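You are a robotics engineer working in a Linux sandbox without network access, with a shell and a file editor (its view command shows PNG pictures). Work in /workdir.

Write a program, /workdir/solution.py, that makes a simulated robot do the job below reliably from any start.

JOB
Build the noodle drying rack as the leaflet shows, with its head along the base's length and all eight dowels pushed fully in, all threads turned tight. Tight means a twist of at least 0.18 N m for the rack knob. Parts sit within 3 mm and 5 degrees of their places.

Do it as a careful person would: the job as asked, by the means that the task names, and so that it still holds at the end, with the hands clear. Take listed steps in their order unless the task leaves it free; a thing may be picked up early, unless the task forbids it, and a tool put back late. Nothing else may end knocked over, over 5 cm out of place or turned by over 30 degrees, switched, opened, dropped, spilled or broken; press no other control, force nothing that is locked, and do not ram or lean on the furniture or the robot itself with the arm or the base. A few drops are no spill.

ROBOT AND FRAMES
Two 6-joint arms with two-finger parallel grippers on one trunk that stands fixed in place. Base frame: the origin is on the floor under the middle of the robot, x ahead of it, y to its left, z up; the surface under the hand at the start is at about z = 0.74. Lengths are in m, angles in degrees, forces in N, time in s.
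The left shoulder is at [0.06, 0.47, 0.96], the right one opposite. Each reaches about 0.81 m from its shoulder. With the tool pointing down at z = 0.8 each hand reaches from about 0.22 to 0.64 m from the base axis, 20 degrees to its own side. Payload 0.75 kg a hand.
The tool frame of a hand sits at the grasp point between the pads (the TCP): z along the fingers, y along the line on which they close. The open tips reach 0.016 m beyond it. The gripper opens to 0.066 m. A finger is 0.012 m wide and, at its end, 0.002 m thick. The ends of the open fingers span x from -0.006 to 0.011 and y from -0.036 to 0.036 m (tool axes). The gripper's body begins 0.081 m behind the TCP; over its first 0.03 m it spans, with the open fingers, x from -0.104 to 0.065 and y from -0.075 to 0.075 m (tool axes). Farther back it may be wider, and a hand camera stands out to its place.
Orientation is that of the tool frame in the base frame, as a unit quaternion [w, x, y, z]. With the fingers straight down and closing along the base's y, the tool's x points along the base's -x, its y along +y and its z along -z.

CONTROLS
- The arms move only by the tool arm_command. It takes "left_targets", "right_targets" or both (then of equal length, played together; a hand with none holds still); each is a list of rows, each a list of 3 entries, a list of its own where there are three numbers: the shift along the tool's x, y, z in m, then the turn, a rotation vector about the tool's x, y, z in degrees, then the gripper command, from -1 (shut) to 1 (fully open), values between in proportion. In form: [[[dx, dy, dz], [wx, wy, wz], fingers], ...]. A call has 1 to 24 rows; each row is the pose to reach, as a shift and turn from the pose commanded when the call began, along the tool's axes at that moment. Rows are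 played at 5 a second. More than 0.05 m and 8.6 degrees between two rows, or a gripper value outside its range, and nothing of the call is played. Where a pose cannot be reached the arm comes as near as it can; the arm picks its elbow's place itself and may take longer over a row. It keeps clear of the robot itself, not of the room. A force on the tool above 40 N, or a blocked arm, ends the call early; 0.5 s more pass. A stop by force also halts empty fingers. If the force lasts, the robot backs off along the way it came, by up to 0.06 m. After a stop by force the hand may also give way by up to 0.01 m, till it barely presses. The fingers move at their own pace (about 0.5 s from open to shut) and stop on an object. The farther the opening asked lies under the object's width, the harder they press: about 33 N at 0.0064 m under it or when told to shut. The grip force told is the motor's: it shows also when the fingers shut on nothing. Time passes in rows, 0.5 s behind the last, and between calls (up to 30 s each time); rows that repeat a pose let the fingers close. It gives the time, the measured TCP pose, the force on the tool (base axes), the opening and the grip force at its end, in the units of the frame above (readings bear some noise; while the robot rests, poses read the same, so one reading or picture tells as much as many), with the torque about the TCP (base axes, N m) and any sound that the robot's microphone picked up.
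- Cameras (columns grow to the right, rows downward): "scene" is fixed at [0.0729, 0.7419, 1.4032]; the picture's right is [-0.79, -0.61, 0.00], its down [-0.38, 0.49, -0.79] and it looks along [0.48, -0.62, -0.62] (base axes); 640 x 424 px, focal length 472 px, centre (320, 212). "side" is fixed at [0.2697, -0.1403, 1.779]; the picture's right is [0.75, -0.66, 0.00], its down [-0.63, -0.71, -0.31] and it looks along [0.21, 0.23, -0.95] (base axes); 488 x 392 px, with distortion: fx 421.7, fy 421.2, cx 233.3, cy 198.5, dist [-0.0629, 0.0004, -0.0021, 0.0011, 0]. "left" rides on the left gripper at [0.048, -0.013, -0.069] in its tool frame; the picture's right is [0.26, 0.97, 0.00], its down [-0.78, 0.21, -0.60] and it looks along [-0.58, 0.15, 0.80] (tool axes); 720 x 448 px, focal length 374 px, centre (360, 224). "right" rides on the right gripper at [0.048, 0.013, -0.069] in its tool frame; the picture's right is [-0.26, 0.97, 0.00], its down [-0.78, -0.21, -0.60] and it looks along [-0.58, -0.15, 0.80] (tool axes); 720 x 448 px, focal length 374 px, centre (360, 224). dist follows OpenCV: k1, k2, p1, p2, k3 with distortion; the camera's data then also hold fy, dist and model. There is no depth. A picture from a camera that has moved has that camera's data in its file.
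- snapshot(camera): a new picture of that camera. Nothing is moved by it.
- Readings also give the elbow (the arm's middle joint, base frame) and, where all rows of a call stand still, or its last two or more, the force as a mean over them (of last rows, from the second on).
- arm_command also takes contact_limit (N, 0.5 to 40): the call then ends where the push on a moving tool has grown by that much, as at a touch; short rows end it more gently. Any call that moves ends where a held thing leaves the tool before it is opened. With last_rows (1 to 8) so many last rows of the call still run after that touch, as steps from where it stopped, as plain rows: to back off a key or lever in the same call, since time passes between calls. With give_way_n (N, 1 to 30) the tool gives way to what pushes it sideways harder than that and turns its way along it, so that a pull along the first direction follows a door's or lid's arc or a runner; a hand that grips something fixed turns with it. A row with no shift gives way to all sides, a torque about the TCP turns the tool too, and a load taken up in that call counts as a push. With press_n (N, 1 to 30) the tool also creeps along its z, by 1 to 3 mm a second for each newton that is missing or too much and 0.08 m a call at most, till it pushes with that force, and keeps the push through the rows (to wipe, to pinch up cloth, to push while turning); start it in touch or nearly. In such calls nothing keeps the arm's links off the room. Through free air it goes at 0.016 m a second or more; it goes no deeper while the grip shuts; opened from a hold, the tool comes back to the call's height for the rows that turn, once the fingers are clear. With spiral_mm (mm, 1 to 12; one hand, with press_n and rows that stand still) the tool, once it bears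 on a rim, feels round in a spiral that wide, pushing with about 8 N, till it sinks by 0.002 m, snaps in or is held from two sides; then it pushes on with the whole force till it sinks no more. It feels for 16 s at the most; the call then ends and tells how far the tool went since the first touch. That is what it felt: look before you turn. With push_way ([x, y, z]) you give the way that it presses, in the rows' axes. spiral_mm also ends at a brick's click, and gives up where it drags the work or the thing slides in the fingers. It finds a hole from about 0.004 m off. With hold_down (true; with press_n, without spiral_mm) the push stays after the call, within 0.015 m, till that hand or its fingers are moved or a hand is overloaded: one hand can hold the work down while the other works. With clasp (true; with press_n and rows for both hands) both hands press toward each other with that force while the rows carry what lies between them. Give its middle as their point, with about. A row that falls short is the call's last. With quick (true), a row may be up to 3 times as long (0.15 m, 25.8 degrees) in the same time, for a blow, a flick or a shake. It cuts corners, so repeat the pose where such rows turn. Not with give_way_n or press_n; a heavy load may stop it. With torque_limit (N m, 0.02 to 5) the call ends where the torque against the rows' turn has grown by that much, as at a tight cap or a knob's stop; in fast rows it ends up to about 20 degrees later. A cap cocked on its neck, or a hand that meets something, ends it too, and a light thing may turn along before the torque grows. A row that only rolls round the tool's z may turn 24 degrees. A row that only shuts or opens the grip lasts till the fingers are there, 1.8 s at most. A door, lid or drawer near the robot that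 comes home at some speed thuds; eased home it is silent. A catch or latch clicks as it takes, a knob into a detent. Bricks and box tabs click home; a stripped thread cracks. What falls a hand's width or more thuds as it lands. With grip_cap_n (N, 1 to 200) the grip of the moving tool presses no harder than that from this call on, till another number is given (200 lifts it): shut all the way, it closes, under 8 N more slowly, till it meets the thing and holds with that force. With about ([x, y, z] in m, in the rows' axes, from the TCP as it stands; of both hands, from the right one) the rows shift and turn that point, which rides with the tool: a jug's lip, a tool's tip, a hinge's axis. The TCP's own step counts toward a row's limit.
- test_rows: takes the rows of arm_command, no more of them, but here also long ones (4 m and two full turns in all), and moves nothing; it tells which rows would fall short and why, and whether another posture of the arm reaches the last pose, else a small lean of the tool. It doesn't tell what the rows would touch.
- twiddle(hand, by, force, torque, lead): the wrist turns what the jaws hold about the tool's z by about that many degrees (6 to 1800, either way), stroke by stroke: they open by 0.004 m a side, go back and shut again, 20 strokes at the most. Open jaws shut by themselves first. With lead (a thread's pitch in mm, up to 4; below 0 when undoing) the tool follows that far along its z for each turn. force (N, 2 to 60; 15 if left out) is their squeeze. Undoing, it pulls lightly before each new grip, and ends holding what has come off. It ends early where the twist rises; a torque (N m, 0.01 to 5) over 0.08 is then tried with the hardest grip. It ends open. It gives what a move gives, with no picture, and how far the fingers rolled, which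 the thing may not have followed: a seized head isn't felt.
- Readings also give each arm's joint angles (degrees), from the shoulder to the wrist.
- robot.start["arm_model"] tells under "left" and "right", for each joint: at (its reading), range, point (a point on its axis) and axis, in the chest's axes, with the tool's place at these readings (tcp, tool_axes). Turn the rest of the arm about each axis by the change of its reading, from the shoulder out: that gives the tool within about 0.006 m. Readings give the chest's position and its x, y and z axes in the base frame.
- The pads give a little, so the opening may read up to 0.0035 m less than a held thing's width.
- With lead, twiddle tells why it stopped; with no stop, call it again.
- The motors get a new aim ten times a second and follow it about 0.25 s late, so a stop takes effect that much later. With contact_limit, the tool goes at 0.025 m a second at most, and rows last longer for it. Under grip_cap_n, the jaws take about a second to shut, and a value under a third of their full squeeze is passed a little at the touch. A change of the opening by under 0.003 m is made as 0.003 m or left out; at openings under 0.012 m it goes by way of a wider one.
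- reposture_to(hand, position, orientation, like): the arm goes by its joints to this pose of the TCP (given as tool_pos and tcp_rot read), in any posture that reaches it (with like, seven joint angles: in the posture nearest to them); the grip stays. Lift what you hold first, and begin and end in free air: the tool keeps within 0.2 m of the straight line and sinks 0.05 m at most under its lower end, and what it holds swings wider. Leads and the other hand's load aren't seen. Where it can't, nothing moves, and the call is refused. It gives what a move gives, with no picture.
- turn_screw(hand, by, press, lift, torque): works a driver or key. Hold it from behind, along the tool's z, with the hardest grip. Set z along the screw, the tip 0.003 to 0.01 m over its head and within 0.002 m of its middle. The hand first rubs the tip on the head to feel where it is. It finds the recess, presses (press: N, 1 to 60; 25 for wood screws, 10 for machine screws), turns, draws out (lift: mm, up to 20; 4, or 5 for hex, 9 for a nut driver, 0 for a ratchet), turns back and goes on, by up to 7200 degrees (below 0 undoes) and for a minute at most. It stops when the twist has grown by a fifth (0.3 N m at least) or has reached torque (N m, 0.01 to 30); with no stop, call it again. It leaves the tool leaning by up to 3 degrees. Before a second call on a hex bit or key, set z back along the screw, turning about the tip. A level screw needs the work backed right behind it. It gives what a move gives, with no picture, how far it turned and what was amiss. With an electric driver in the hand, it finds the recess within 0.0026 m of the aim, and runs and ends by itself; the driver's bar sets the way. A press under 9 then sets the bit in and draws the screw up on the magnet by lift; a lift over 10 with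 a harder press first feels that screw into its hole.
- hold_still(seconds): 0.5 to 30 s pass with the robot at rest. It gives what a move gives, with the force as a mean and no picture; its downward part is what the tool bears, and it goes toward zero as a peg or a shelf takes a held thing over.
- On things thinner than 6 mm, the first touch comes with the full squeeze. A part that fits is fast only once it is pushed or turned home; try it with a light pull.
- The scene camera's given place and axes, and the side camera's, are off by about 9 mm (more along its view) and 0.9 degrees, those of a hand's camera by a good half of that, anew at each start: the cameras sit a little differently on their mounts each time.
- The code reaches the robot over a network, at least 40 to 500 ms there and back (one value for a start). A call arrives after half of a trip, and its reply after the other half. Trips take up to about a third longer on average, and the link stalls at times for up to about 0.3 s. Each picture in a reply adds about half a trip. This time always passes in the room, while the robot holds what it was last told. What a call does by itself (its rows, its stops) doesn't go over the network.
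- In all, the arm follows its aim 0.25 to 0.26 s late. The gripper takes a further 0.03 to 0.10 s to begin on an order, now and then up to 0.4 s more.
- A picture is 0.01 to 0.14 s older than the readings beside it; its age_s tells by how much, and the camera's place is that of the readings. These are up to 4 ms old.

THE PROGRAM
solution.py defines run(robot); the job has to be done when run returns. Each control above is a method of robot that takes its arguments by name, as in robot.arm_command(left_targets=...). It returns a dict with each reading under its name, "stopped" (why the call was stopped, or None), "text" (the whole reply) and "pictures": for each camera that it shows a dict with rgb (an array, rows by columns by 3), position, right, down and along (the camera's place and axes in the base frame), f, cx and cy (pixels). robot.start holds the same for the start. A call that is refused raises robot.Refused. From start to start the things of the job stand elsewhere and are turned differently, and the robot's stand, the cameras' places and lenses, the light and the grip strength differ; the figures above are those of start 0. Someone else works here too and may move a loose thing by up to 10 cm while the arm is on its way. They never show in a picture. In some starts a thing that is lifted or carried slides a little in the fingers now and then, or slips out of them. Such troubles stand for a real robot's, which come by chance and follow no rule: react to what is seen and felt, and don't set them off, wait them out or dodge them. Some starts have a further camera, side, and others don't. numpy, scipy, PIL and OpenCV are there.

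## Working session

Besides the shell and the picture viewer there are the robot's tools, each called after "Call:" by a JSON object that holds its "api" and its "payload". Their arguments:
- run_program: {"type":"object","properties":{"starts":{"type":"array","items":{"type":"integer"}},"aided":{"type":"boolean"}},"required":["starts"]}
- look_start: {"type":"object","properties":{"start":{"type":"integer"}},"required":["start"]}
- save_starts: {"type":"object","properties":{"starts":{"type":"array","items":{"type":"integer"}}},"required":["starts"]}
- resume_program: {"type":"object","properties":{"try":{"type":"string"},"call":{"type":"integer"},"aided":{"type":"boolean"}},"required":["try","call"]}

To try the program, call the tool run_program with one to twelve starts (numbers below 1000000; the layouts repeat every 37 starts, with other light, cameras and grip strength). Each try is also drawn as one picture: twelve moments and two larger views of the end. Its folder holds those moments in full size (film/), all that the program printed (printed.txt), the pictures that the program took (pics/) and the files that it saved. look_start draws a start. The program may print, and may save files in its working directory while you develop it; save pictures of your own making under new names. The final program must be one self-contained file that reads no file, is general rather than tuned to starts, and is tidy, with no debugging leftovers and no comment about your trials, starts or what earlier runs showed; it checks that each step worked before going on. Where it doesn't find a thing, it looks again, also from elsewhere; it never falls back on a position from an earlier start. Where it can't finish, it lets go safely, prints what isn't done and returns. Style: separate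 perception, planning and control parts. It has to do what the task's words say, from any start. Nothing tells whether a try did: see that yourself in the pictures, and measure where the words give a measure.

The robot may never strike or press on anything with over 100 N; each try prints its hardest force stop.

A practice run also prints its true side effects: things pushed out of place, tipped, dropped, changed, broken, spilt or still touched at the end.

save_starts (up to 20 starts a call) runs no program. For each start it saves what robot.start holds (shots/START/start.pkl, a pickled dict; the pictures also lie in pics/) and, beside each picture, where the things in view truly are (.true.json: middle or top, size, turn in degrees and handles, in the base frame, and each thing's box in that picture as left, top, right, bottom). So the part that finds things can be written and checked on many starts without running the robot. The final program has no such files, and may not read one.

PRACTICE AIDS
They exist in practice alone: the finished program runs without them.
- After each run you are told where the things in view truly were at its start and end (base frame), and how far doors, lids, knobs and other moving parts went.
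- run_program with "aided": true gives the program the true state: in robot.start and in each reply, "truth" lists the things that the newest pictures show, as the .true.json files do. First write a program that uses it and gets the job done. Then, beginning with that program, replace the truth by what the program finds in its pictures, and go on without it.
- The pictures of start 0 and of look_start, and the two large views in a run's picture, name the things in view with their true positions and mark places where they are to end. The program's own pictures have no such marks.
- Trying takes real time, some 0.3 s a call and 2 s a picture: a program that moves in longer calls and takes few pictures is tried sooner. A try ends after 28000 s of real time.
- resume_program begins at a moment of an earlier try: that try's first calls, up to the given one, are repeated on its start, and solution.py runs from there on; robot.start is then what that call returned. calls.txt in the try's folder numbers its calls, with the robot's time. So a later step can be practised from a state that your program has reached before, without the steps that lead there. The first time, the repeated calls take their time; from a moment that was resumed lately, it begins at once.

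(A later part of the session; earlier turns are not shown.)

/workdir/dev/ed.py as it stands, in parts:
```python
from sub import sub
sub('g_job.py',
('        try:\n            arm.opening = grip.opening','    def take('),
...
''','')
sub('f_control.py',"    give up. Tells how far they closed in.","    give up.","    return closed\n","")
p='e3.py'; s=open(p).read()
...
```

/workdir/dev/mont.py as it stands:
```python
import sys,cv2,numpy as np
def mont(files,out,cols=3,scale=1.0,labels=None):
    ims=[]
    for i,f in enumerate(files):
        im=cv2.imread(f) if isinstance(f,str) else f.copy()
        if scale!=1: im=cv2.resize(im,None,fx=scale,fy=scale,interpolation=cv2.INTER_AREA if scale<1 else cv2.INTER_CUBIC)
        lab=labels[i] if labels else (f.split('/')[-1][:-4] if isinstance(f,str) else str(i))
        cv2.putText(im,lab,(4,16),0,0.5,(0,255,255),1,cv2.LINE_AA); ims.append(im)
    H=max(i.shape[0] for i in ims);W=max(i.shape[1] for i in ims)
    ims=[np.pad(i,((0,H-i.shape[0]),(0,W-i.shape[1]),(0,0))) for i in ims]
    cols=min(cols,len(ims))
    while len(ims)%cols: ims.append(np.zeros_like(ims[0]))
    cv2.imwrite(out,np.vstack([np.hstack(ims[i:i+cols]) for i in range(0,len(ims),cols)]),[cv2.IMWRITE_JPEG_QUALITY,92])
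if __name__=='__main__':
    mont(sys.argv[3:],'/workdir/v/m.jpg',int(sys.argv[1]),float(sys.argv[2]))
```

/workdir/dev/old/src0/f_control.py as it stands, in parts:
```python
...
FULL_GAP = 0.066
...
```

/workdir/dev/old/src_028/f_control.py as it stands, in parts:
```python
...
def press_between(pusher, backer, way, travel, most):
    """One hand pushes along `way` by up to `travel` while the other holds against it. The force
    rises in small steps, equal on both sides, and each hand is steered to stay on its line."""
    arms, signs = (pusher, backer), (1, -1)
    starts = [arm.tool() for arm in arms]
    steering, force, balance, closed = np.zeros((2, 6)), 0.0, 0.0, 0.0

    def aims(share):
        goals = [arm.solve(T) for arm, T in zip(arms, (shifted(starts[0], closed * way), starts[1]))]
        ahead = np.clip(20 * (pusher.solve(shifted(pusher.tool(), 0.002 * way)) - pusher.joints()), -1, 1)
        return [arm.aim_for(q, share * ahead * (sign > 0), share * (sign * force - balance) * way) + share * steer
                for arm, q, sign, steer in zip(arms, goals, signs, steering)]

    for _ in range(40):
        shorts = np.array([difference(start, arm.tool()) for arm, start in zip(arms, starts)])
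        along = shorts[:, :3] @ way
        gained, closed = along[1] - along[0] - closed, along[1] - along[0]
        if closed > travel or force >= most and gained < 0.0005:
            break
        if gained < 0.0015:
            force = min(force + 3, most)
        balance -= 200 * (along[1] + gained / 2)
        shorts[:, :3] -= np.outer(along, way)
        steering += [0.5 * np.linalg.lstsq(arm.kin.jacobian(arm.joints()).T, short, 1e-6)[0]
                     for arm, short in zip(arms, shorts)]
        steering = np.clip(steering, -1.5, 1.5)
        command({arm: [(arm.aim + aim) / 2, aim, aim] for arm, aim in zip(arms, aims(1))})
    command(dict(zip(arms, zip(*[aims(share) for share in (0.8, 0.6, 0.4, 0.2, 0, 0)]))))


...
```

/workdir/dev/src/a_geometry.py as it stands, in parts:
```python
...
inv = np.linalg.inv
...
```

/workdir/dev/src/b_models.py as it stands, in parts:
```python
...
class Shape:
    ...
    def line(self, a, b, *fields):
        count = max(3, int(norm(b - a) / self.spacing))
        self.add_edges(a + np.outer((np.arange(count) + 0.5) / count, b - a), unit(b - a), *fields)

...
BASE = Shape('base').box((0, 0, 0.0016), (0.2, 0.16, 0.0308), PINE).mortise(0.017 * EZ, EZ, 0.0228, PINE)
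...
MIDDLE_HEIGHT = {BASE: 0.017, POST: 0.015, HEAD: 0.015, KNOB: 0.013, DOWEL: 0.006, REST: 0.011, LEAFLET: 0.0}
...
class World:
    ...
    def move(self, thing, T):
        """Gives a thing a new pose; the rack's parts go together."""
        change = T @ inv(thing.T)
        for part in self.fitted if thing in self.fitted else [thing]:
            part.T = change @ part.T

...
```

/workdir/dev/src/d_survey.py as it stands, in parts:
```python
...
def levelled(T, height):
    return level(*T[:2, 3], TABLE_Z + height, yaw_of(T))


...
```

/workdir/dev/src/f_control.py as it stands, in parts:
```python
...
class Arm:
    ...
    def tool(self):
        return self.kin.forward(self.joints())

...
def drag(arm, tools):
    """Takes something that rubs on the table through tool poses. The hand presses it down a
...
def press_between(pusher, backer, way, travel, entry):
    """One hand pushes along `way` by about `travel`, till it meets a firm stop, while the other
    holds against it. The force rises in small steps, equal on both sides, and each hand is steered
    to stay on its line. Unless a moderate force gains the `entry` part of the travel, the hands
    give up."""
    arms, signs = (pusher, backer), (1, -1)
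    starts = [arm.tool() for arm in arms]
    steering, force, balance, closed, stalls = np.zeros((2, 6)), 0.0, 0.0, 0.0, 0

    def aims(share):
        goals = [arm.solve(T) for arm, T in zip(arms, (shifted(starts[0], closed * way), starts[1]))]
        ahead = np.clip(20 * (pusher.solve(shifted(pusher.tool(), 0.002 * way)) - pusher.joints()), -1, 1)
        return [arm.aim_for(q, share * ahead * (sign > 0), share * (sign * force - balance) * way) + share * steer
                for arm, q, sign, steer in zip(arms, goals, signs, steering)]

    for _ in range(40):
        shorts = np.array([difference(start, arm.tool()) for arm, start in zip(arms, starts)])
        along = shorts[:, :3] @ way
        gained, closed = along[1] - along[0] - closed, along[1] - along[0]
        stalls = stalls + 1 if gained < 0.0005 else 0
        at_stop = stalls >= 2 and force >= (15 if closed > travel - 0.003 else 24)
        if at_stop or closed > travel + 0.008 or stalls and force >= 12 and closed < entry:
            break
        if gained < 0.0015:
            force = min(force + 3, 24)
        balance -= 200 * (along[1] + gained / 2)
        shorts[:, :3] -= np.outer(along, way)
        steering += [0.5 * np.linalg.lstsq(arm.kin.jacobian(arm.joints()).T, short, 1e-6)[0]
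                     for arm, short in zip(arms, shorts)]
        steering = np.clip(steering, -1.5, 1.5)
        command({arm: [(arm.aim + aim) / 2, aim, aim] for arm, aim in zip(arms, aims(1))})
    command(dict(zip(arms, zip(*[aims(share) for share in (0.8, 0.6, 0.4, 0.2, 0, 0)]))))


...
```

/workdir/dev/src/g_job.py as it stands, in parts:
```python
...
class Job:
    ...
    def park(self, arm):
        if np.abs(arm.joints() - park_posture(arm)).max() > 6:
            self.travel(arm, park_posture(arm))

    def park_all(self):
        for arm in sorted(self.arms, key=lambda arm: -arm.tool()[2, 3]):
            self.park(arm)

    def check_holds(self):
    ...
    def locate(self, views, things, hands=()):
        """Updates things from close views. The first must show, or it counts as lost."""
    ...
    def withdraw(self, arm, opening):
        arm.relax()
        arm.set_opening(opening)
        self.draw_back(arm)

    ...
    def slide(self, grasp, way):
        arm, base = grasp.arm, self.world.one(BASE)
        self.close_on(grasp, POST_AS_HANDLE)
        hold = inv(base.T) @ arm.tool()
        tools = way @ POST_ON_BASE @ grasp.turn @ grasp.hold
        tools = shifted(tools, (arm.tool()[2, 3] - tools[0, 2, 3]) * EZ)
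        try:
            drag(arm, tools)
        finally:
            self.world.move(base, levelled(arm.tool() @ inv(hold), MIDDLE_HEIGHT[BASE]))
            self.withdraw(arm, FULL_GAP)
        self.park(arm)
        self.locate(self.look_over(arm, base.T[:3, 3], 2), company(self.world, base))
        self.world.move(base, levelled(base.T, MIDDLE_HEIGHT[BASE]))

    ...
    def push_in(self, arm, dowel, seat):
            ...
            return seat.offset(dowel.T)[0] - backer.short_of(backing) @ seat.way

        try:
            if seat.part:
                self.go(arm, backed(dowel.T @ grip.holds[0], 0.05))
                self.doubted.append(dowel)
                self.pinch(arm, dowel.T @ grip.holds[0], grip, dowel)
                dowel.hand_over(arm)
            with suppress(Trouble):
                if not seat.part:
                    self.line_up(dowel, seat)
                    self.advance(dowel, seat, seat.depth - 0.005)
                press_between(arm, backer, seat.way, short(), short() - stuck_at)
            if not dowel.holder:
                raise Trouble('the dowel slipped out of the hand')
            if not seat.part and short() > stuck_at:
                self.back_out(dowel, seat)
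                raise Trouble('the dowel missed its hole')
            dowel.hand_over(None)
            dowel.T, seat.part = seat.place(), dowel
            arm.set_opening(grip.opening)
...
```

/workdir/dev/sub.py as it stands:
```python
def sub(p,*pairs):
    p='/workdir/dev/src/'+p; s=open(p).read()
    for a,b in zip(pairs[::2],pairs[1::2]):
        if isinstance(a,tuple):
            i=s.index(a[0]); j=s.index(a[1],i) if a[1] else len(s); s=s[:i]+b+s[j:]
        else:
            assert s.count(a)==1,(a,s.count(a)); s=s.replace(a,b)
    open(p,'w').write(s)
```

```bash
cd /workdir/dev; grep -h -E "\] press " ../runs/03[2-3]_start*/out.txt | sed 's/.*press //; s/| drift.*//' | awk '{print}' | cut -c1-170 | head -100; cat t29.py
```

```text
20.0 | 3:2.3 3:4.1 3:6.2 3:8.3 3:10.5 3:12.9 3:14.8 3:17.5 3:20.4 3:20.2 6:20.5 9:20.9 12:21.0 15:21.2 15:20.6 
22.2 | 3:2.1 3:4.1 3:5.8 3:9.3 3:11.8 3:14.3 3:15.9 3:17.2 6:20.7 6:21.6 9:21.5 12:21.5 15:22.6 18:23.0 21:25.6 21:28.3 21:31.6 21:31.5 
19.7 | 3:4.4 3:8.4 3:13.2 3:17.0 3:19.7 3:19.9 6:20.1 9:20.2 12:20.2 15:20.2 15:20.0 
24.5 | 3:-0.1 6:0.1 9:0.2 12:0.3 12:-0.1 
19.3 | 3:4.5 3:8.7 3:13.3 3:16.6 3:19.6 3:19.9 6:20.2 9:20.3 12:20.4 15:20.0 15:18.8 
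21.0 | 3:0.2 6:0.3 9:0.4 12:13.4 12:21.6 12:22.6 15:24.4 15:24.8 18:27.4 18:30.9 18:31.1 
18.1 | 3:3.4 3:8.5 3:13.0 3:17.1 3:20.2 3:20.4 6:19.8 9:19.9 12:19.8 15:19.9 15:19.8 
18.8 | 3:4.0 3:9.3 3:14.6 3:19.5 3:20.1 6:20.2 9:20.0 12:20.0 15:20.4 15:19.1 
19.4 | 3:4.7 3:10.4 3:17.6 3:19.5 3:19.5 6:19.7 9:19.8 12:19.9 15:20.0 15:18.6 
18.8 | 3:3.1 3:6.6 3:9.2 3:12.9 3:16.5 3:18.0 3:18.1 6:18.2 9:17.8 12:17.9 15:18.5 18:20.4 18:21.2 21:25.7 21:29.9 21:29.9 
16.9 | 3:1.2 6:6.7 6:9.4 6:13.1 6:16.4 6:16.3 9:16.6 12:16.8 15:16.8 15:16.3 
17.6 | 3:4.4 3:10.8 3:16.6 3:16.8 6:16.9 9:16.9 12:17.1 15:17.2 15:16.3 
21.4 | 3:5.9 3:13.8 3:21.0 3:21.1 6:21.1 9:21.2 12:21.2 15:21.6 15:20.9 
21.4 | 3:0.6 6:5.7 6:10.4 6:15.4 6:19.7 6:19.8 9:20.5 12:21.3 15:21.6 18:23.0 21:26.5 21:29.8 21:30.2 
19.0 | 3:3.0 3:6.5 3:8.5 3:8.4 6:8.6 9:8.7 12:18.2 12:18.0 15:18.3 15:18.3 
22.3 | 3:0.7 6:10.7 6:21.1 6:22.2 9:22.8 12:23.0 15:23.5 18:24.3 21:26.8 21:30.7 21:30.4 
23.4 | 3:0.1 6:0.4 9:0.5 12:0.6 12:0.4 
21.1 | 3:5.6 3:11.3 3:18.0 3:21.1 3:21.4 6:21.7 9:21.8 12:21.9 15:21.9 15:21.2 
19.1 | 3:2.7 3:6.8 3:10.9 3:14.6 3:19.8 3:21.2 6:21.1 9:21.3 12:21.2 15:21.3 15:21.0 
21.2 | 3:-0.0 6:0.1 9:0.1 12:0.2 12:0.1 
18.0 | 3:3.7 3:7.2 3:10.8 3:14.7 3:17.7 3:19.8 3:20.5 6:20.7 9:20.8 12:20.8 15:20.9 15:20.8 
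20.9 | 3:-0.0 6:-0.1 9:0.0 12:0.2 12:0.4 
19.1 | 3:6.2 3:10.9 3:15.3 3:17.5 3:19.4 3:20.8 6:21.2 9:21.2 12:21.5 15:21.4 15:21.1 
17.1 | 3:4.7 3:10.8 3:14.2 3:17.6 3:19.3 3:19.3 6:19.4 9:19.5 12:19.3 15:19.4 15:19.3 
18.1 | 3:2.8 3:6.0 3:10.4 3:16.1 3:20.2 3:20.0 6:19.9 9:20.0 12:20.1 15:20.2 15:19.7 
17.6 | 3:5.1 3:11.6 3:17.3 3:17.4 6:17.4 9:17.3 12:17.3 15:17.5 15:17.5 
19.1 | 3:5.5 3:12.1 3:20.0 3:20.4 6:20.4 9:20.5 12:20.4 15:20.4 15:20.3 
19.2 | 3:4.8 3:11.5 3:18.1 3:18.1 6:18.2 9:18.3 12:18.3 15:18.2 15:18.0 
17.3 | 3:0.6 6:5.1 6:9.9 6:14.4 6:18.9 6:18.9 9:19.0 12:19.2 15:19.8 18:23.2 18:24.7 21:28.2 21:28.9 
20.1 | 3:2.1 3:4.3 3:7.3 3:10.5 3:14.0 3:18.3 3:19.7 6:19.6 9:19.8 12:19.8 15:19.5 15:19.4 
15.3 | 3:4.4 3:10.7 3:14.2 3:14.4 6:14.3 9:14.3 12:14.2 15:14.5 15:14.7 
17.7 | 3:4.0 3:9.4 3:17.0 3:18.4 6:18.5 9:18.2 12:18.4 15:18.3 15:18.2 
18.5 | 3:0.4 6:4.2 6:8.9 6:13.7 6:18.8 6:19.0 9:19.1 12:19.2 15:19.3 15:18.5 
21.9 | 3:0.2 6:1.3 9:11.2 9:22.2 9:22.5 12:22.9 15:24.0 18:28.6 18:32.3 18:31.6 
21.2 | 3:5.9 3:12.1 3:17.8 3:21.2 3:20.9 6:20.8 9:21.0 12:21.3 15:21.3 15:21.3 
17.9 | 3:5.1 3:11.3 3:17.9 3:17.8 6:17.8 9:18.0 12:18.1 15:18.3 15:17.8 
18.8 | 3:2.5 3:5.8 3:9.4 3:12.9 3:16.7 3:18.6 3:18.6 6:18.7 9:19.5 12:19.8 15:20.0 15:19.0 
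19.4 | 3:2.2 3:4.6 3:7.8 3:9.8 3:11.5 3:12.6 6:15.8 6:19.3 6:19.8 9:19.5 12:19.5 15:19.5 15:19.4 
20.9 | 3:4.9 3:9.2 3:14.7 3:17.7 3:16.8 6:20.3 6:20.3 9:20.6 12:20.7 15:21.1 15:20.4 
18.8 | 3:4.5 3:9.8 3:14.4 3:16.3 3:16.6 6:16.7 9:16.5 12:16.8 15:16.8 15:16.2 
20.7 | 3:0.0 6:0.2 9:9.9 9:20.9 9:21.3 12:21.6 15:21.8 15:21.1 
18.7 | 3:3.8 3:9.9 3:15.2 3:15.6 6:15.7 9:15.6 12:15.7 15:15.7 18:15.8 18:15.3 
20.7 | 3:5.1 3:11.0 3:15.7 3:21.1 3:21.3 6:21.3 9:21.6 12:21.3 15:21.8 15:20.6 
23.2 | 3:0.1 6:0.3 9:0.7 12:21.6 12:22.3 15:22.6 18:22.7 18:22.0 
20.6 | 3:1.3 6:7.0 6:13.3 6:20.2 6:21.2 9:21.4 12:22.0 15:23.6 15:24.8 18:30.1 18:31.6 
18.9 | 3:3.3 3:5.3 3:8.6 3:12.5 3:15.7 3:18.9 3:19.0 6:19.1 9:19.1 12:19.9 15:22.6 15:25.9 15:28.6 15:27.8 
17.6 | 3:4.3 3:9.5 3:15.2 3:15.5 6:15.4 9:16.0 12:16.1 15:20.8 15:25.2 15:31.5 15:33.4 
18.5 | 3:1.9 3:4.9 3:8.8 3:12.7 3:18.1 3:18.7 6:18.5 9:18.7 12:19.4 15:22.0 15:25.2 15:29.6 15:30.9 
18.4 | 3:3.0 3:5.7 3:8.8 3:11.6 3:13.9 3:16.6 3:18.0 6:18.2 9:18.2 12:18.5 15:19.5 18:21.7 18:23.8 18:29.0 18:29.5 
17.5 | 3:3.9 3:7.6 3:13.5 3:17.0 3:17.5 6:17.7 9:17.4 12:18.0 15:22.8 15:29.0 15:28.3 
17.6 | 3:3.3 3:8.5 3:15.3 3:16.3 6:16.4 9:16.6 12:16.7 15:17.8 18:22.5 18:28.2 18:29.1 
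18.7 | 3:6.2 3:12.9 3:17.4 3:17.4 6:17.2 9:17.3 12:17.4 15:17.5 15:17.3 
17.4 | 3:1.8 3:4.3 3:7.0 3:10.3 3:13.8 3:18.0 3:17.9 6:18.0 9:18.2 12:18.4 15:18.9 18:20.1 21:23.5 21:25.4 21:25.5 
16.9 | 3:3.3 3:6.6 3:10.4 3:16.8 3:17.4 6:17.6 9:17.6 12:18.0 15:17.9 15:17.1 
17.1 | 3:5.2 3:13.5 3:15.1 3:15.1 6:15.1 9:15.6 12:15.7 15:15.8 15:15.4 
22.5 | 3:-0.3 6:0.0 9:0.3 12:0.5 12:-0.6 
17.3 | 3:6.8 3:16.2 3:18.7 3:18.8 6:19.1 9:19.5 12:19.5 15:19.3 15:18.0 
17.8 | 3:2.7 3:6.4 3:11.2 3:15.8 3:18.8 3:19.8 6:20.0 9:20.1 12:20.5 15:20.6 15:20.3 
20.2 | 3:2.9 3:5.8 3:8.3 3:11.4 3:14.9 3:16.9 3:18.9 3:20.9 3:20.6 6:21.2 9:21.4 12:21.3 15:21.6 15:21.2 
17.2 | 3:4.2 3:9.4 3:14.7 3:17.2 3:17.2 6:17.4 9:17.7 12:17.8 15:17.9 15:17.4 
19.1 | 3:7.1 3:13.8 3:20.7 3:21.4 6:21.6 9:22.3 12:22.4 15:22.6 15:21.6 
17.7 | 3:2.7 3:4.5 3:7.1 3:10.0 3:11.5 6:15.1 6:18.4 6:18.4 9:18.7 12:19.0 15:19.1 15:18.9 
19.1 | 3:2.8 3:5.8 3:8.9 3:11.6 3:14.5 3:17.2 3:17.9 6:21.0 6:20.8 9:20.7 12:20.7 15:21.0 15:20.7 
19.8 | 3:4.5 3:8.1 3:11.9 3:13.5 3:15.5 3:16.7 6:21.2 6:21.3 9:21.5 12:21.9 15:21.8 15:20.9 
20.6 | 3:5.4 3:9.9 3:13.2 3:16.4 3:18.4 3:19.2 6:21.5 6:21.6 9:21.8 12:21.9 15:22.1 15:21.6 
20.0 | 3:0.1 6:0.2 9:10.9 9:20.7 9:21.6 12:21.7 15:21.7 15:21.2 
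17.1 | 3:4.5 3:11.0 3:17.9 3:18.1 6:18.0 9:18.2 12:18.3 15:18.7 15:17.4 
18.5 | 3:5.7 3:12.8 3:18.4 3:18.3 6:18.6 9:18.6 12:19.0 15:18.9 15:17.5 
21.0 | 3:0.1 6:12.2 6:21.8 6:22.4 9:22.5 12:22.4 15:23.0 18:24.1 21:26.0 21:26.3 24:27.5 24:28.6 24:28.6 24:29.1 24:28.8 
18.3 | 3:3.5 3:7.7 3:11.6 3:14.9 3:19.0 3:20.7 3:20.8 6:21.0 9:21.1 12:20.7 15:21.0 15:20.6 
17.0 | 3:3.7 3:8.0 3:13.2 3:17.8 3:18.9 6:19.0 9:19.0 12:19.0 15:19.6 18:20.3 21:24.6 21:28.8 21:29.1 
20.1 | 3:4.1 3:9.7 3:15.7 3:20.7 3:20.8 6:20.9 9:20.9 12:21.1 15:21.5 15:20.4 
18.2 | 3:5.2 3:14.3 3:20.9 3:20.9 6:21.3 9:21.5 12:21.4 15:21.4 15:20.2 
18.2 | 3:2.7 3:5.7 3:9.3 3:13.3 3:15.5 3:16.3 6:16.2 9:18.1 9:18.3 12:18.3 15:18.6 15:18.4 
17.5 | 3:3.7 3:7.3 3:11.4 3:15.3 3:18.9 3:19.2 6:19.3 9:19.5 12:19.8 15:20.0 15:19.7 
21.3 | 3:0.5 6:10.3 6:21.2 6:21.6 9:21.7 12:21.6 15:21.9 15:21.1 
17.6 | 3:5.7 3:12.8 3:19.2 3:19.9 6:20.1 9:20.2 12:20.5 15:20.7 15:19.8 
17.8 | 3:1.9 3:4.6 3:7.5 3:11.6 3:15.4 3:16.5 6:16.7 9:16.8 12:16.7 15:16.9 15:16.4 
20.8 | 3:2.3 3:5.3 3:10.1 3:14.4 3:18.7 3:20.6 3:20.8 6:20.9 9:21.1 12:21.1 15:21.1 15:21.0 
17.6 | 3:5.3 3:11.2 3:16.9 3:17.1 6:17.2 9:17.2 12:16.9 15:16.8 15:16.9 
21.1 | 3:6.4 3:15.9 3:21.2 3:21.2 6:21.1 9:21.2 12:21.1 15:21.4 15:21.3 
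20.9 | 3:0.3 6:4.3 6:8.5 6:13.5 6:18.1 6:21.2 6:21.7 9:21.9 12:21.4 15:21.5 15:21.5 
20.7 | 3:0.5 6:6.5 6:13.8 6:21.7 6:22.1 9:22.1 12:22.2 15:22.5 15:22.4 
19.0 | 3:4.7 3:10.1 3:15.7 3:19.1 3:19.1 6:19.1 9:19.2 12:19.5 15:19.5 15:19.2 
17.9 | 3:5.8 3:12.2 3:18.6 3:18.6 6:18.6 9:18.9 12:18.9 15:18.8 15:18.7 
16.3 | 3:1.9 3:5.1 3:9.6 3:15.4 3:15.9 6:16.0 9:16.2 12:16.3 15:16.2 15:15.6 
20.2 | 3:4.0 3:9.5 3:15.6 3:20.3 3:20.7 6:20.9 9:21.1 12:21.8 15:22.1 18:22.1 18:20.2 
16.5 | 3:4.8 3:11.9 3:16.5 3:16.6 6:16.4 9:16.6 12:17.2 15:20.4 15:22.3 15:24.2 15:25.6 15:24.9 
20.9 | 3:-0.1 6:0.3 9:0.5 12:0.5 12:-0.3 
18.6 | 3:6.6 3:16.2 3:20.0 3:20.5 6:20.5 9:20.5 12:20.5 15:21.0 15:19.8 
19.4 | 3:2.8 3:7.4 3:11.9 3:15.2 3:18.8 3:20.1 6:20.3 9:20.5 12:20.8 15:23.2 15:25.4 15:27.6 15:27.3 
21.4 | 3:2.9 3:5.5 3:9.1 3:12.3 3:16.8 3:20.6 3:20.9 6:21.3 9:22.1 12:22.2 15:24.3 15:26.5 15:28.0 15:29.5 15:28.9 
23.1 | 3:0.9 6:11.0 6:22.1 6:22.5 9:22.9 12:23.5 15:24.3 18:27.7 18:31.4 18:30.9 
20.0 | 3:0.7 6:0.5 9:19.7 9:22.2 9:22.7 12:22.9 15:24.2 18:28.8 18:28.2 
18.3 | 3:2.0 3:4.8 3:7.6 3:10.0 3:11.7 3:13.5 3:15.0 3:16.6 3:17.9 6:18.1 9:18.0 12:17.8 15:18.0 15:17.8 
18.1 | 3:3.2 3:6.4 3:10.3 3:12.7 3:14.1 6:17.7 6:19.0 9:19.4 12:19.3 15:19.3 15:19.1 
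17.9 | 3:5.3 3:10.3 3:13.9 3:16.6 3:18.2 3:18.3 6:18.5 9:18.4 12:18.5 15:18.3 15:18.3 
21.5 | 3:7.2 3:12.5 3:18.5 3:21.7 3:21.2 6:21.2 9:21.2 12:21.5 15:21.6 15:21.4 
17.4 | 3:3.1 3:7.7 3:13.0 3:16.9 3:17.2 6:17.1 9:16.9 12:17.2 15:17.0 15:17.0 
16.7 | 3:4.8 3:10.9 3:16.9 3:17.6 6:17.5 9:17.4 12:17.4 15:17.4 15:17.4 
from rp import *
for d in sorted(sum((glob.glob(f'/workdir/runs/{int(r):03d}_start*') for r in sys.argv[1:]),[])):
    st0,LOG=pickle.load(open(d+'/log.pkl','rb')); last={}; worst=[]
    for i,(name,a,rep) in enumerate(LOG):
        if name!='snapshot' or 'truth' not in rep: continue
        T=rep['truth']; h=[x for x in T if x['name']=='rack head' and x['centre'][2]>.9]
        if not h: continue
        R=spin(2,h[0]['yaw'])
        for x in T:
            if x['name']=='dowel' and abs(x['centre'][2]-.953)<.005:
                p=1000*(np.array(x['centre'])-h[0]['centre'])@R
                if abs(p[0])<100: last.setdefault((int(np.sign(p[0])),int(round(p[1]/45))),[]).append(round(abs(p[0]),1))
    print(d[-11:],[(np.round(np.median(v[:2]),1).item(),np.round(np.median(v[-3:]),1).item()) for k,v in last.items()])
```

```bash
cd /workdir/dev; grep -h -B3 -A8 -E "STOP" ../runs/0{29,30,31,32,33}_start*/out.txt | grep -v "roll " | grep -B3 -A8 -E "STOP.*(left|force|block)" | cut -c1-220 | head -120
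```

```text
== 4 the head onto the post call 147 t=353.2 real 279
   [149] measure head 98/98 d=[-0.3 -0.2  1.1] 0.3deg
   TEXT 154 ['stopped in row 6 (right hand): the held thing left the tool; the commanded pose is now the measured one']
   [155] STOP a move was stopped: stopped in row 6 (right hand): the held thing left the tool; the commanded pose is now the measured one
the head onto the post: a move was stopped: stopped in row 6 (right hand): the held thing left the tool; the commanded pose is now the measured one
the head onto the post: the head slipped out of the right hand
   [160] find_missing: still {}
   [163] measure head 97/97 d=[-0.2  0.8  1.2] 0.1deg
   [160-168] take head right cost 0.6 gap 0.0514
   [174] measure post 111/114 d=[0.3 0.  1.6] 0.6deg head 415/431 d=[-1.2 -0.4 -4.9] 0.2deg relerr [-0.  -0.7 -0.5]
   [168-174] present [52.46  2.37]
   [180-181] advance True want 22 got [22.72  0.36]
--
   [80-99] set_aside knob [ 0.6  -0.48  0.75]
   [102] measure post 64/66x7/7 d=[ 0.6 -0.1 -0.7] 0.3deg base 34/34x19/19 d=[ 0.   0.7 -0.3] 0.1deg relerr [-0.6  0.8  0.4]
   TEXT 110 ['stopped in row 4 (right hand): the held thing left the tool; the commanded pose is now the measured one']
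   [111] STOP a move was stopped: stopped in row 4 (right hand): the held thing left the tool; the commanded pose is now the measured one
the base within reach: a move was stopped: stopped in row 4 (right hand): the held thing left the tool; the commanded pose is now the measured one
   [116] measure post 39/62x2/7 d=[-0.4  0.4 -0.1] 0.1deg base 5/56x2/30 d=[ 0.3 -0.1  0.3] 0.3deg
the base within reach: the fingers did not close on the post
   [126] find_missing: still {}
   [129] measure post 59/65x7/7 d=[-0.   0.3 -0.4] 0.4deg base 59/59x30/30 d=[-0.1  0.6 -0. ] 0.3deg relerr [-0.1  0.3  0.4]
   drag end [1.1  0.64 1.47] [('rack base', [0.366, -0.076, 0.757], 82.0, 0), ('rack post', [0.366, -0.076, 0.865], -7.0, 0)]
   [150] measure base 227/227x50/50 d=[-0.2  5.4 -0.1] 9.9deg post 38/46x7/13 d=[ 0.4  4.1 -0.6] 1.3deg relerr [ 0.6 -1.2 -0.5]
   [126-150] slide right [ 0.37 -0.08] 0 -> [ 0.37 -0.08] -9
--
   [158] measure head 94/102x12/20 d=[ 0.5  0.1 -0.2] 0.1deg
   [150-160] take head right cost 0.6 gap 0.0515
   TEXT 161 ['heard: thud', 'stopped in row 5 (right hand): the held thing left the tool; the commanded pose is now the measured one']
   [162] STOP a move was stopped: stopped in row 5 (right hand): the held thing left the tool; the commanded pose is now the measured one
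the head onto the post: a move was stopped: stopped in row 5 (right hand): the held thing left the tool; the commanded pose is now the measured one
   [166] find_missing: still {}
the head onto the post: there is no free spot for the head
the head onto the post: there is no free spot for the head
the head onto the post: there is no free spot for the head
the head onto the post: there is no free spot for the head
the head onto the post: there is no free spot for the head
the head onto the post: there is no free spot for the head
--
   [141] measure head 101/101x20/20 d=[-0.2 -0.3 -0. ] 0.1deg
   [143] measure head 93/93x13/13 d=[ 0.  -0.2  0. ] 0.1deg
   TEXT 145 ['stopped in row 6 (right hand): the held thing left the tool; the commanded pose is now the measured one']
   [146] STOP a move was stopped: stopped in row 6 (right hand): the held thing left the tool; the commanded pose is now the measured one
the head onto the post: a move was stopped: stopped in row 6 (right hand): the held thing left the tool; the commanded pose is now the measured one
   [151] find_missing: still {}
   [153] measure head 98/98x20/20 d=[-0.5 -0.4  1.1] 0.1deg
   [155] measure head 102/102x20/20 d=[ 0.1 -0.1 -0.1] 0.1deg
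   [159] measure head 92/93x12/12 d=[ 0.3 -0.3 -0. ] 0.1deg
   [151-161] take head right cost 0.6 gap 0.0514
   [168] measure post 103/107x26/27 d=[-0.9 -0.1  1. ] 0.2deg head 445/457x233/238 d=[0.6 0.  0.3] 0.2deg relerr [-0.7 -0.7  0.4]
   [161-168] present [57.35  0.59]
--
   [80-103] set_aside knob [0.35 0.24 0.75]
   [105] measure post 102/103x7/7 d=[1.2 0.7 0.2] 1.0deg base 18/22x11/12 d=[ 0.4 -1.1  0.3] 1.0deg relerr [-1.2 -0.5  0.1]
   TEXT 114 ['stopped in row 7 (left hand): the held thing left the tool; the commanded pose is now the measured one']
   [115] STOP a move was stopped: stopped in row 7 (left hand): the held thing left the tool; the commanded pose is now the measured one
the base within reach: a move was stopped: stopped in row 7 (left hand): the held thing left the tool; the commanded pose is now the measured one
   [120] measure post 36/61x1/10 d=[ 7.6  3.5 -0.8] 0.7deg base 6/48x3/26 d=[ 0.3 -0.4  0.6] 1.0deg
   [122] measure post 34/62x1/7 d=[ 2.4  1.1 -0.1] 0.2deg base 6/45x3/26 d=[ 0.5 -0.1  0.4] 0.6deg
the base within reach: the post is not where it was
   [128] find_missing: still {}
   [130] measure post 99/108x3/7 d=[ 0.2 -0.1  0.3] 0.4deg base 50/50x27/27 d=[ 0.1 -0.7  0.3] 0.2deg relerr [-0.1 -0.6  0. ]
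   drag end [ 0.15 -0.21  0.68] [('rack base', [0.366, 0.041, 0.757], -79.0, 0), ('rack post', [0.366, 0.042, 0.865], -80.0, 0)]
   [150] measure base 289/298x150/158 d=[ 0.1 -6.9 -0. ] 11.9deg post 62/99x15/23 d=[ 1.  -7.9  0.9] 2.7deg relerr [ 0.9 -1.1  0.9]
--
the knob tight: the knob does not get tight
   [310] measure head 69/69x7/7 d=[ 0.1 -0.2 -0.2] 0.6deg knob 53/57x49/53 d=[ 0.5 -0.3  0.1] 0.1deg relerr [ 0.4 -0.   0.3]
   [323] STOP a move was stopped: stopped in row 3 (left hand): the torque grew by the amount asked; the commanded pose is now the measured one
--
   [83-100] set_aside head [ 0.35 -0.36  0.76]
   [102] measure post 93/103x5/7 d=[-1.1  1.6  2.6] 0.6deg base 21/21x5/5 d=[-1.6  0.8  0.2] 0.1deg relerr [-0.6 -0.4 -2.4]
   TEXT 109 ['stopped in row 3 (right hand): the held thing left the tool; the commanded pose is now the measured one']
   [110] STOP a move was stopped: stopped in row 3 (right hand): the held thing left the tool; the commanded pose is now the measured one
the base within reach: a move was stopped: stopped in row 3 (right hand): the held thing left the tool; the commanded pose is now the measured one
   [117] measure post 81/113x5/20 d=[25.2 20.1  0.7] 2.9deg base 4/45x1/26 d=[1.  0.9 0.3] 0.4deg
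   [119] measure post 44/104x2/8 d=[-2.8 -0.8  0.5] 0.1deg base 1/42x1/23 d=[0.9 0.5 0.5] 0.5deg relerr [ 3.9  0.9 -0. ]
the base within reach: the post is not where it was
   [125] find_missing: still {}
   [128] measure post 102/109x8/8 d=[-1.5  0.2  0.4] 0.7deg base 43/43x24/24 d=[-1.2 -0.9 -1. ] 0.5deg relerr [ 1.3 -1.1 -1.4]
   drag end [6.25 2.8  0.01] [('rack base', [0.392, -0.088, 0.757], -71.0, 0), ('rack post', [0.39, -0.088, 0.867], -161.0, 1)]
   [149] measure base 282/287x135/137 d=[-0.1 -0.9  1.1] 1.4deg post 167/167x28/28 d=[ 0.5 -0.4  1.8] 1.3deg relerr [0.6 0.4 0.7]
```

```bash
cd /workdir/dev; grep -h -E "slide |drag end" ../runs/0{32,33}_start*/out.txt | cut -c1-240 | head -60; cat dl.py dv.py
```

```text
   drag end [5.35 1.89 2.66] [('rack base', [0.385, -0.096, 0.757], 109.0, 0), ('rack post', [0.383, -0.099, 0.866], -71.0, 2)]
   [106-132] slide left [ 0.39 -0.1 ] 18 -> [ 0.38 -0.1 ] 19
   drag end [1.45 1.04 0.47] [('rack base', [0.375, -0.068, 0.757], 81.0, 0), ('rack post', [0.372, -0.07, 0.866], -9.0, 2)]
   [77-108] slide right [ 0.37 -0.08] -0 -> [ 0.37 -0.07] -9
   drag end [-0.87  1.39 -0.21] [('rack base', [0.402, -0.152, 0.757], 120.0, 0), ('rack post', [0.399, -0.152, 0.866], -150.0, 1)]
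   [121-147] slide right [ 0.4  -0.14] -153 -> [ 0.41 -0.15] -150
   drag end [3.46 1.94 0.1 ] [('rack base', [0.387, 0.107, 0.757], -70.0, 0), ('rack post', [0.387, 0.107, 0.869], -72.0, 0)]
   [91-117] slide left [0.39 0.13] 6 -> [0.39 0.11] 20
   drag end [3.8  1.33 1.39] [('rack base', [0.363, -0.024, 0.757], -86.0, 0), ('rack post', [0.362, -0.028, 0.876], -86.0, 3)]
   [130-159] slide left [ 0.37 -0.04] 0 -> [ 0.37 -0.02] 5
   drag end [-1.02 -0.18  0.5 ] [('rack base', [0.369, -0.044, 0.757], -90.0, 0), ('rack post', [0.368, -0.046, 0.866], -90.0, 1)]
   [159-180] slide left [ 0.37 -0.04] -0 -> [ 0.37 -0.04] 1
   drag end [0.17 2.42 3.51] [('rack base', [0.413, -0.108, 0.757], 117.0, 0), ('rack post', [0.413, -0.109, 0.866], -154.0, 0)]
   [80-104] slide right [ 0.4  -0.11] -162 -> [ 0.41 -0.11] -153
   drag end [3.97 1.65 3.02] [('rack base', [0.384, -0.07, 0.757], -72.0, 0), ('rack post', [0.383, -0.073, 0.868], -72.0, 2)]
   [116-144] slide left [ 0.39 -0.07] 18 -> [ 0.39 -0.07] 18
   drag end [ 1.08  0.26 -0.13] [('rack base', [0.391, -0.041, 0.757], 78.0, 0), ('rack post', [0.388, -0.042, 0.867], -12.0, 2)]
   [88-112] slide right [ 0.38 -0.06] -9 -> [ 0.38 -0.04] -12
   drag end [ 1.67 -0.52  0.22] [('rack base', [0.414, -0.125, 0.757], -61.0, 0), ('rack post', [0.411, -0.125, 0.871], -61.0, 1)]
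   [89-112] slide right [ 0.4  -0.13] 27 -> [ 0.41 -0.12] 29
   drag end [ 0.46 -0.06  0.24] [('rack base', [0.381, -0.056, 0.757], 80.0, 0), ('rack post', [0.379, -0.058, 0.866], -10.0, 2)]
   [82-112] slide right [ 0.38 -0.06] -9 -> [ 0.38 -0.05] -10
   drag end [0.37 0.68 1.32] [('rack base', [0.371, -0.067, 0.757], 88.0, 0), ('rack post', [0.369, -0.068, 0.866], -2.0, 2)]
   [78-103] slide right [ 0.37 -0.07] 0 -> [ 0.37 -0.07] -3
   drag end [ 1.93 -0.09  0.72] [('rack base', [0.368, -0.039, 0.757], -90.0, 0), ('rack post', [0.366, -0.041, 0.866], 0.0, 2)]
   [79-105] slide right [ 0.37 -0.04] 0 -> [ 0.37 -0.04] -0
   drag end [0.79 0.87 0.21] [('rack base', [0.374, -0.081, 0.756], 90.0, 1), ('rack post', [0.372, -0.083, 0.868], 0.0, 2)]
   [104-129] slide right [ 0.37 -0.08] 0 -> [ 0.37 -0.08] 1
   drag end [ 0.88 -0.74  0.88] [('rack base', [0.386, -0.093, 0.757], -67.0, 0), ('rack post', [0.385, -0.093, 0.865], -68.0, 1)]
   [77-101] slide right [ 0.39 -0.1 ] 18 -> [ 0.39 -0.1 ] 22
   drag end [1.1  0.64 1.47] [('rack base', [0.366, -0.076, 0.757], 82.0, 0), ('rack post', [0.366, -0.076, 0.865], -7.0, 0)]
   [126-150] slide right [ 0.37 -0.08] 0 -> [ 0.37 -0.08] -9
   drag end [ 0.4  -0.13  0.68] [('rack base', [0.411, -0.137, 0.757], -60.0, 0), ('rack post', [0.408, -0.138, 0.869], -60.0, 2)]
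   [96-120] slide right [ 0.4  -0.14] 27 -> [ 0.42 -0.13] 30
   drag end [-0.71 -0.15 -0.18] [('rack base', [0.396, -0.146, 0.757], -63.0, 0), ('rack post', [0.394, -0.147, 0.866], -63.0, 1)]
   [120-144] slide right [ 0.4  -0.14] 27 -> [ 0.4  -0.14] 28
   drag end [-2.62  0.3  -1.04] [('rack base', [0.372, -0.076, 0.757], 90.0, 0), ('rack post', [0.371, -0.078, 0.87], -1.0, 1)]
   [116-141] slide right [ 0.37 -0.08] 0 -> [ 0.37 -0.07] 1
   drag end [ 1.2  -0.33  0.76] [('rack base', [0.407, -0.114, 0.757], 106.0, 0), ('rack post', [0.405, -0.116, 0.866], -74.0, 1)]
   [117-138] slide right [ 0.41 -0.11] 18 -> [ 0.41 -0.11] 17
   drag end [-0.13  0.43 -0.24] [('rack base', [0.404, -0.141, 0.757], 121.0, 0), ('rack post', [0.403, -0.144, 0.866], -59.0, 2)]
   [114-136] slide right [ 0.4  -0.14] 27 -> [ 0.4  -0.14] 31
   drag end [0.08 0.83 0.48] [('rack base', [0.397, -0.11, 0.757], 111.0, 0), ('rack post', [0.396, -0.111, 0.865], -70.0, 1)]
   [79-106] slide right [ 0.4  -0.11] 18 -> [ 0.4  -0.11] 20
   drag end [ 0.15 -0.21  0.68] [('rack base', [0.366, 0.041, 0.757], -79.0, 0), ('rack post', [0.366, 0.042, 0.865], -80.0, 0)]
   [128-150] slide left [0.37 0.06] 0 -> [0.37 0.05] 12
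   drag end [ 1.4   0.48 -0.24] [('rack base', [0.374, -0.058, 0.757], -71.0, 0), ('rack post', [0.374, -0.058, 0.867], -162.0, 0)]
   [91-115] slide right [ 0.38 -0.06] 9 -> [ 0.37 -0.06] 18
   drag end [6.25 2.8  0.01] [('rack base', [0.392, -0.088, 0.757], -71.0, 0), ('rack post', [0.39, -0.088, 0.867], -161.0, 1)]
   [125-149] slide left [ 0.39 -0.08] 18 -> [ 0.38 -0.09] 19
   drag end [1.52 0.11 1.01] [('rack base', [0.368, -0.038, 0.757], -90.0, 0), ('rack post', [0.366, -0.04, 0.866], 0.0, 2)]
   [80-107] slide right [ 0.37 -0.04] 0 -> [ 0.37 -0.04] -0
import pickle,json,glob,time,sys
for _f in sorted(glob.glob('/workdir/dev/src/*.py')): exec(compile(open(_f).read(),_f,'exec'))
np.set_printoptions(precision=3,suppress=True,linewidth=200)
def start(s): return pickle.load(open(f'/workdir/shots/{s}/start.pkl','rb'))
def things(s):
    out={}
    for f in glob.glob(f'/workdir/shots/{s}/pics/*.true.json'):
        for t in json.load(open(f))['things']: out[(t['name'],tuple(t['centre']))]=t
    D={}
    for (n,_),t in out.items(): D.setdefault(n,[]).append(t)
    return D
class FakeRobot:
    class Refused(Exception): pass
    def __init__(s,st): s.start=st
def plot(W,extra=(),name='m'):
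    S=900; top=np.full((700,1300,3),255,np.uint8); side=np.full((600,1300,3),255,np.uint8)
    def ball(c,r,col):
        cv2.circle(top,(int(650-c[1]*S),int(700-c[0]*S)),max(1,int(r*S)),col,1); cv2.circle(side,(int(650-c[1]*S),int(590-(c[2]-.74)*S)),max(1,int(r*S)),col,1)
    for t in W.things:
        for lo,hi in t.shape.boxes:
            P=apply(t.T,np.where(SIGNS>0,hi,lo))
            for im,Q in((top,np.c_[650-P[:,1]*S,700-P[:,0]*S]),(side,np.c_[650-P[:,1]*S,590-(P[:,2]-.74)*S])): cv2.polylines(im,[cv2.convexHull(Q.astype(np.int32))],True,(0,120,0) if t.shape is not LEAFLET else (200,200,200),1)
    for (a,q),col in zip([(a,a.joints()) for a in W.arms]+list(extra),[(255,0,0),(0,0,255),(0,160,255),(200,0,200)]):
        for c,r in zip(*a.kin.balls(q,hand_balls(a.gap(),a.side))): ball(c,r,col)
    cv2.imwrite(f'/workdir/v/{name}.jpg',cv2.resize(np.vstack([top,side]),None,fx=.7,fy=.7,interpolation=cv2.INTER_AREA))
from dl import *
from mont import mont
class ReplayLink:
    def __init__(s,st): s.robot=FakeRobot(st); s.readings=st; s.pic=None
    def call(s,name,camera): return {'pictures':{camera:s.pic}}
def load022(s):
    LOG,pics,moves,st=pickle.load(open(f'/workdir/runs/022_start{s}/log.pkl','rb'))
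    link=ReplayLink(st); A={h:Arm(link,h) for h in('left','right')}; C={c:Camera(A[c]) for c in A}; V=[]
    for tag,c,p,r in pics:
        if c not in A: continue
        link.pic=p; link.readings=r; v=C[c].view(); v.tag=tag; v.name=c; V.append(v)
    return A,V,C
def true_things(s):
    D=things(s); out=[]
    for n,sh,off in(('rack base',BASE,90),('rack post',POST,180),('rack head',HEAD,90),('rack knob',KNOB,0),('dowel',DOWEL,0),('dowel rest',REST,0),('leaflet',LEAFLET,90)):
        for t in D.get(n,[]):
            T=level(*t['centre'],t['yaw']+off)
            if sh is LEAFLET: T=T@pose(p=(-.096,0,-.133))
            out.append(Thing(sh,T))
    return out
def draw(view,bodies,scenery=(),scale=1.5,reach=3):
    im=cv2.resize(np.clip(view.rgb,0,255).astype(np.uint8)[:,:,::-1],None,fx=scale,fy=scale,interpolation=cv2.INTER_CUBIC)
    scene=[(b.shape,b.T) for b in bodies]+list(scenery)
    for b in bodies:
        P,N,mode,*k=visible_edges(view,b.shape,b.T,scene)
        if not len(P): continue
        uv=view.project(P); off,sure=find_edges(view,uv,N,mode,*k,reach)
        for p,o,su,m in zip(uv,off,sure,mode):
            c=(255,0,0) if su<.23 else (0,0,255) if abs(o)>1.5 else [(0,255,0),(0,255,255),(255,255,0)][m]
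            cv2.circle(im,tuple(((p+0.5)*scale*16-8).astype(int)),18,c,-1,cv2.LINE_AA,4)
    return im

def measured(W,V,th,H):
    """measure, leaving the views where the best fit put them"""
    g=measure.__globals__; f=g['fit']; keep={}
    class Spy(Body):
        made=[]
        def __init__(s,shape,*a): Body0.__init__(s,shape,*a); Spy.made.append(s)
    def spy(views,bodies,*a,**k):
        Spy.made=[]; g['Body']=Spy
        try: out=f(views,bodies,*a,**k)
        finally: g['Body']=Body0
        keep[id(out[0])]=[b.T for b in Spy.made]; return out
    Body0=g['Body']; g['fit']=spy
    try: B=measure(W,V,th,H)
    finally: g['fit']=f
    for v,T in zip(V,keep[id(B[0])]): v.T=T
    return B
```

```bash
cd /workdir/dev; python - <<'E'
from sub import sub
sub('f_control.py',
'''    """One hand pushes along `way` by about `travel`, till it meets a firm stop, while the other
    holds against it. The force rises in small steps, equal on both sides, and each hand is steered
    to stay on its line. Unless a moderate force gains the `entry` part of the travel, the hands
    give up."""''',
'''    """One hand pushes along `way` by about `travel`, till it meets a firm stop, while the other
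    holds against it. The force rises in small steps, equal on both sides, and each hand is steered
    to stay on its line. Over the `entry` part of the travel the force stays so low that the
    fingers cannot slide."""''',
'steering, force, balance, closed, stalls = np.zeros((2, 6)), 0.0, 0.0, 0.0, 0','steering, force, balance, closed = np.zeros((2, 6)), 0.0, 0.0, 0.0',
('        stalls = stalls + 1','        balance -= 200'),
'''        most = 9 if closed < entry else 18 if closed < travel - 0.003 else 12
        if gained < 0.0015 and force >= most or closed > travel + 0.006:
            break
        if gained < 0.0015:
            force += 3
''')
sub('g_job.py',('''        try:
            drag(arm, tools)''','        self.park(arm)\n        self.locate(self.look_over'),
'''        with suppress(Trouble):
            drag(arm, tools)
        self.world.move(base, levelled(arm.tool() @ inv(hold), MIDDLE_HEIGHT[BASE]))
        self.withdraw(arm, FULL_GAP)
''')
E
for s in 17 24; do grep -v "^      " ../runs/033_start$s/out.txt | cut -c1-200 | head -60; done
```

```text
== 0 looking over the table call 0 t=0.0 real 0
   calibrate 11 [1.08 1.46 1.53]
   calibrate 12 [1.04 1.43 1.52]
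   [50] find_missing: still {}
   calibrate 18 [1.09 1.53 1.61]
== 1 finding all parts call 50 t=103.9 real 138
== 2 the post into the base call 50 t=103.9 real 138
   [53] measure post 47/47x7/7 d=[ 0.4 -1.1  0.1] 0.1deg
   [58] measure post 47/47x8/8 d=[-0.1  0.   0.2] 0.1deg
   [60] measure post 32/33x5/5 d=[ 1.3 -1.4 -1.1] 0.6deg
   [50-62] take post left cost 0.8 gap 0.0293
   [70] measure base 234/239x104/105 d=[0.  0.5 0.1] 0.1deg post 197/200x13/13 d=[ 0.6 -1.5 -2.6] 2.1deg relerr [ 0.1 -0.1 -0.1]
   [62-70] present [39.89  2.15]
   [73-74] advance want 19 got [19.85  0.28]
   [74-75] advance want -3 got [0.85 0.85]
   [80] measure base 102/106x64/67 d=[-0.8  0.7 -0.1] 0.1deg post 122/135x7/7 d=[-0.1  1.2 -0.9] 0.5deg relerr [ 1.3 -0.   0. ]
   [80-80] inspect [0.03 1.22]
== 3 the base within reach call 80 t=175.0 real 191
   [84] measure knob 50/58x43/51 d=[0.1 1.  0.7] 0.1deg
   [87] measure knob 52/56x46/50 d=[ 0.  -0.3  0.8] 0.3deg
   [91] measure knob 40/43x35/38 d=[ 0.2 -0.   0.3] 0.2deg
   [80-93] take knob right cost 0.8 gap 0.0324
   [80-99] set_aside knob [ 0.6  -0.48  0.75]
   [102] measure post 64/66x7/7 d=[ 0.6 -0.1 -0.7] 0.3deg base 34/34x19/19 d=[ 0.   0.7 -0.3] 0.1deg relerr [-0.6  0.8  0.4]
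   TEXT 110 ['stopped in row 4 (right hand): the held thing left the tool; the commanded pose is now the measured one']
   [111] STOP a move was stopped: stopped in row 4 (right hand): the held thing left the tool; the commanded pose is now the measured one
the base within reach: a move was stopped: stopped in row 4 (right hand): the held thing left the tool; the commanded pose is now the measured one
   [116] measure post 39/62x2/7 d=[-0.4  0.4 -0.1] 0.1deg base 5/56x2/30 d=[ 0.3 -0.1  0.3] 0.3deg
the base within reach: the fingers did not close on the post
   [126] find_missing: still {}
   [129] measure post 59/65x7/7 d=[-0.   0.3 -0.4] 0.4deg base 59/59x30/30 d=[-0.1  0.6 -0. ] 0.3deg relerr [-0.1  0.3  0.4]
   drag end [1.1  0.64 1.47] [('rack base', [0.366, -0.076, 0.757], 82.0, 0), ('rack post', [0.366, -0.076, 0.865], -7.0, 0)]
   [150] measure base 227/227x50/50 d=[-0.2  5.4 -0.1] 9.9deg post 38/46x7/13 d=[ 0.4  4.1 -0.6] 1.3deg relerr [ 0.6 -1.2 -0.5]
   [126-150] slide right [ 0.37 -0.08] 0 -> [ 0.37 -0.08] -9
== 4 the head onto the post call 150 t=327.7 real 315
   [153] measure head 96/97x20/20 d=[0.  0.2 1.2] 0.2deg
   [156] measure head 100/100x20/20 d=[ 0.4  0.1 -0.2] 0.1deg
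   [158] measure head 94/102x12/20 d=[ 0.5  0.1 -0.2] 0.1deg
   [150-160] take head right cost 0.6 gap 0.0515
   TEXT 161 ['heard: thud', 'stopped in row 5 (right hand): the held thing left the tool; the commanded pose is now the measured one']
   [162] STOP a move was stopped: stopped in row 5 (right hand): the held thing left the tool; the commanded pose is now the measured one
the head onto the post: a move was stopped: stopped in row 5 (right hand): the held thing left the tool; the commanded pose is now the measured one
   [166] find_missing: still {}
the head onto the post: there is no free spot for the head
the head onto the post: there is no free spot for the head
the head onto the post: there is no free spot for the head
the head onto the post: there is no free spot for the head
the head onto the post: there is no free spot for the head
the head onto the post: there is no free spot for the head
Not done: the head onto the post and all that follows it.
== 0 looking over the table call 0 t=0.0 real 0
   calibrate 12 [1.13 2.04 2.14]
   calibrate 12 [1.1  1.97 2.2 ]
   [52] find_missing: still {}
   calibrate 26 [1.17 2.13 2.4 ]
== 1 finding all parts call 52 t=117.7 real 165
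== 2 the post into the base call 52 t=117.7 real 165
   [55] measure post 55/55x7/7 d=[ 0.9 -1.   0.6] 0.1deg
   [57] measure post 60/81x0/9 d=[-11.1   2.1   1.1] 0.9deg
the post into the base: the post seems to have been moved
   [66] find_missing: still {}
   [68] measure post 54/54x7/7 d=[ 0.3 -0.6  0.6] 0.1deg
   [66-73] take post left cost 0.9 gap 0.0294
   [80] measure base 185/222x77/93 d=[ 0.8 -1.4 -0.1] 0.2deg post 163/184x11/12 d=[-0.2  0.3 -0.2] 0.5deg relerr [0.5 0.8 0.4]
   [73-80] present [41.36  2.44]
   [84-85] advance want 19 got [19.11  0.26]
   [85-86] advance want -3 got [0.1  0.77]
   [91] measure base 67/81x30/30 d=[-0.4 -0.3  0.6] 0.7deg post 135/169x6/8 d=[-1.5  1.1 -0.8] 1.0deg relerr [-0.7  1.  -1.3]
   [91-91] inspect [-1.3   1.18]
== 3 the base within reach call 91 t=219.5 real 236
   [96] measure post 103/110x5/7 d=[-2.2  4.5  1.7] 0.4deg base 67/67x26/26 d=[-2.2  2.  -0.1] 0.5deg relerr [-0.1 -2.5 -1.8]
   drag end [ 1.4   0.48 -0.24] [('rack base', [0.374, -0.058, 0.757], -71.0, 0), ('rack post', [0.374, -0.058, 0.867], -162.0, 0)]
   [115] measure base 310/320x119/126 d=[-4.7 -0.3 -0.6] 9.6deg post 16/39x9/14 d=[-0.7 -0.   1.3] 1.2deg relerr [4.  0.3 1.9]
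   [91-115] slide right [ 0.38 -0.06] 9 -> [ 0.37 -0.06] 18
== 4 the head onto the post call 115 t=290.5 real 289
the head onto the post: there is no free spot for the head
the head onto the post: there is no free spot for the head
the head onto the post: there is no free spot for the head
the head onto the post: there is no free spot for the head
the head onto the post: there is no free spot for the head
the head onto the post: there is no free spot for the head
the head onto the post: there is no free spot for the head
Not done: the head onto the post and all that follows it.
```

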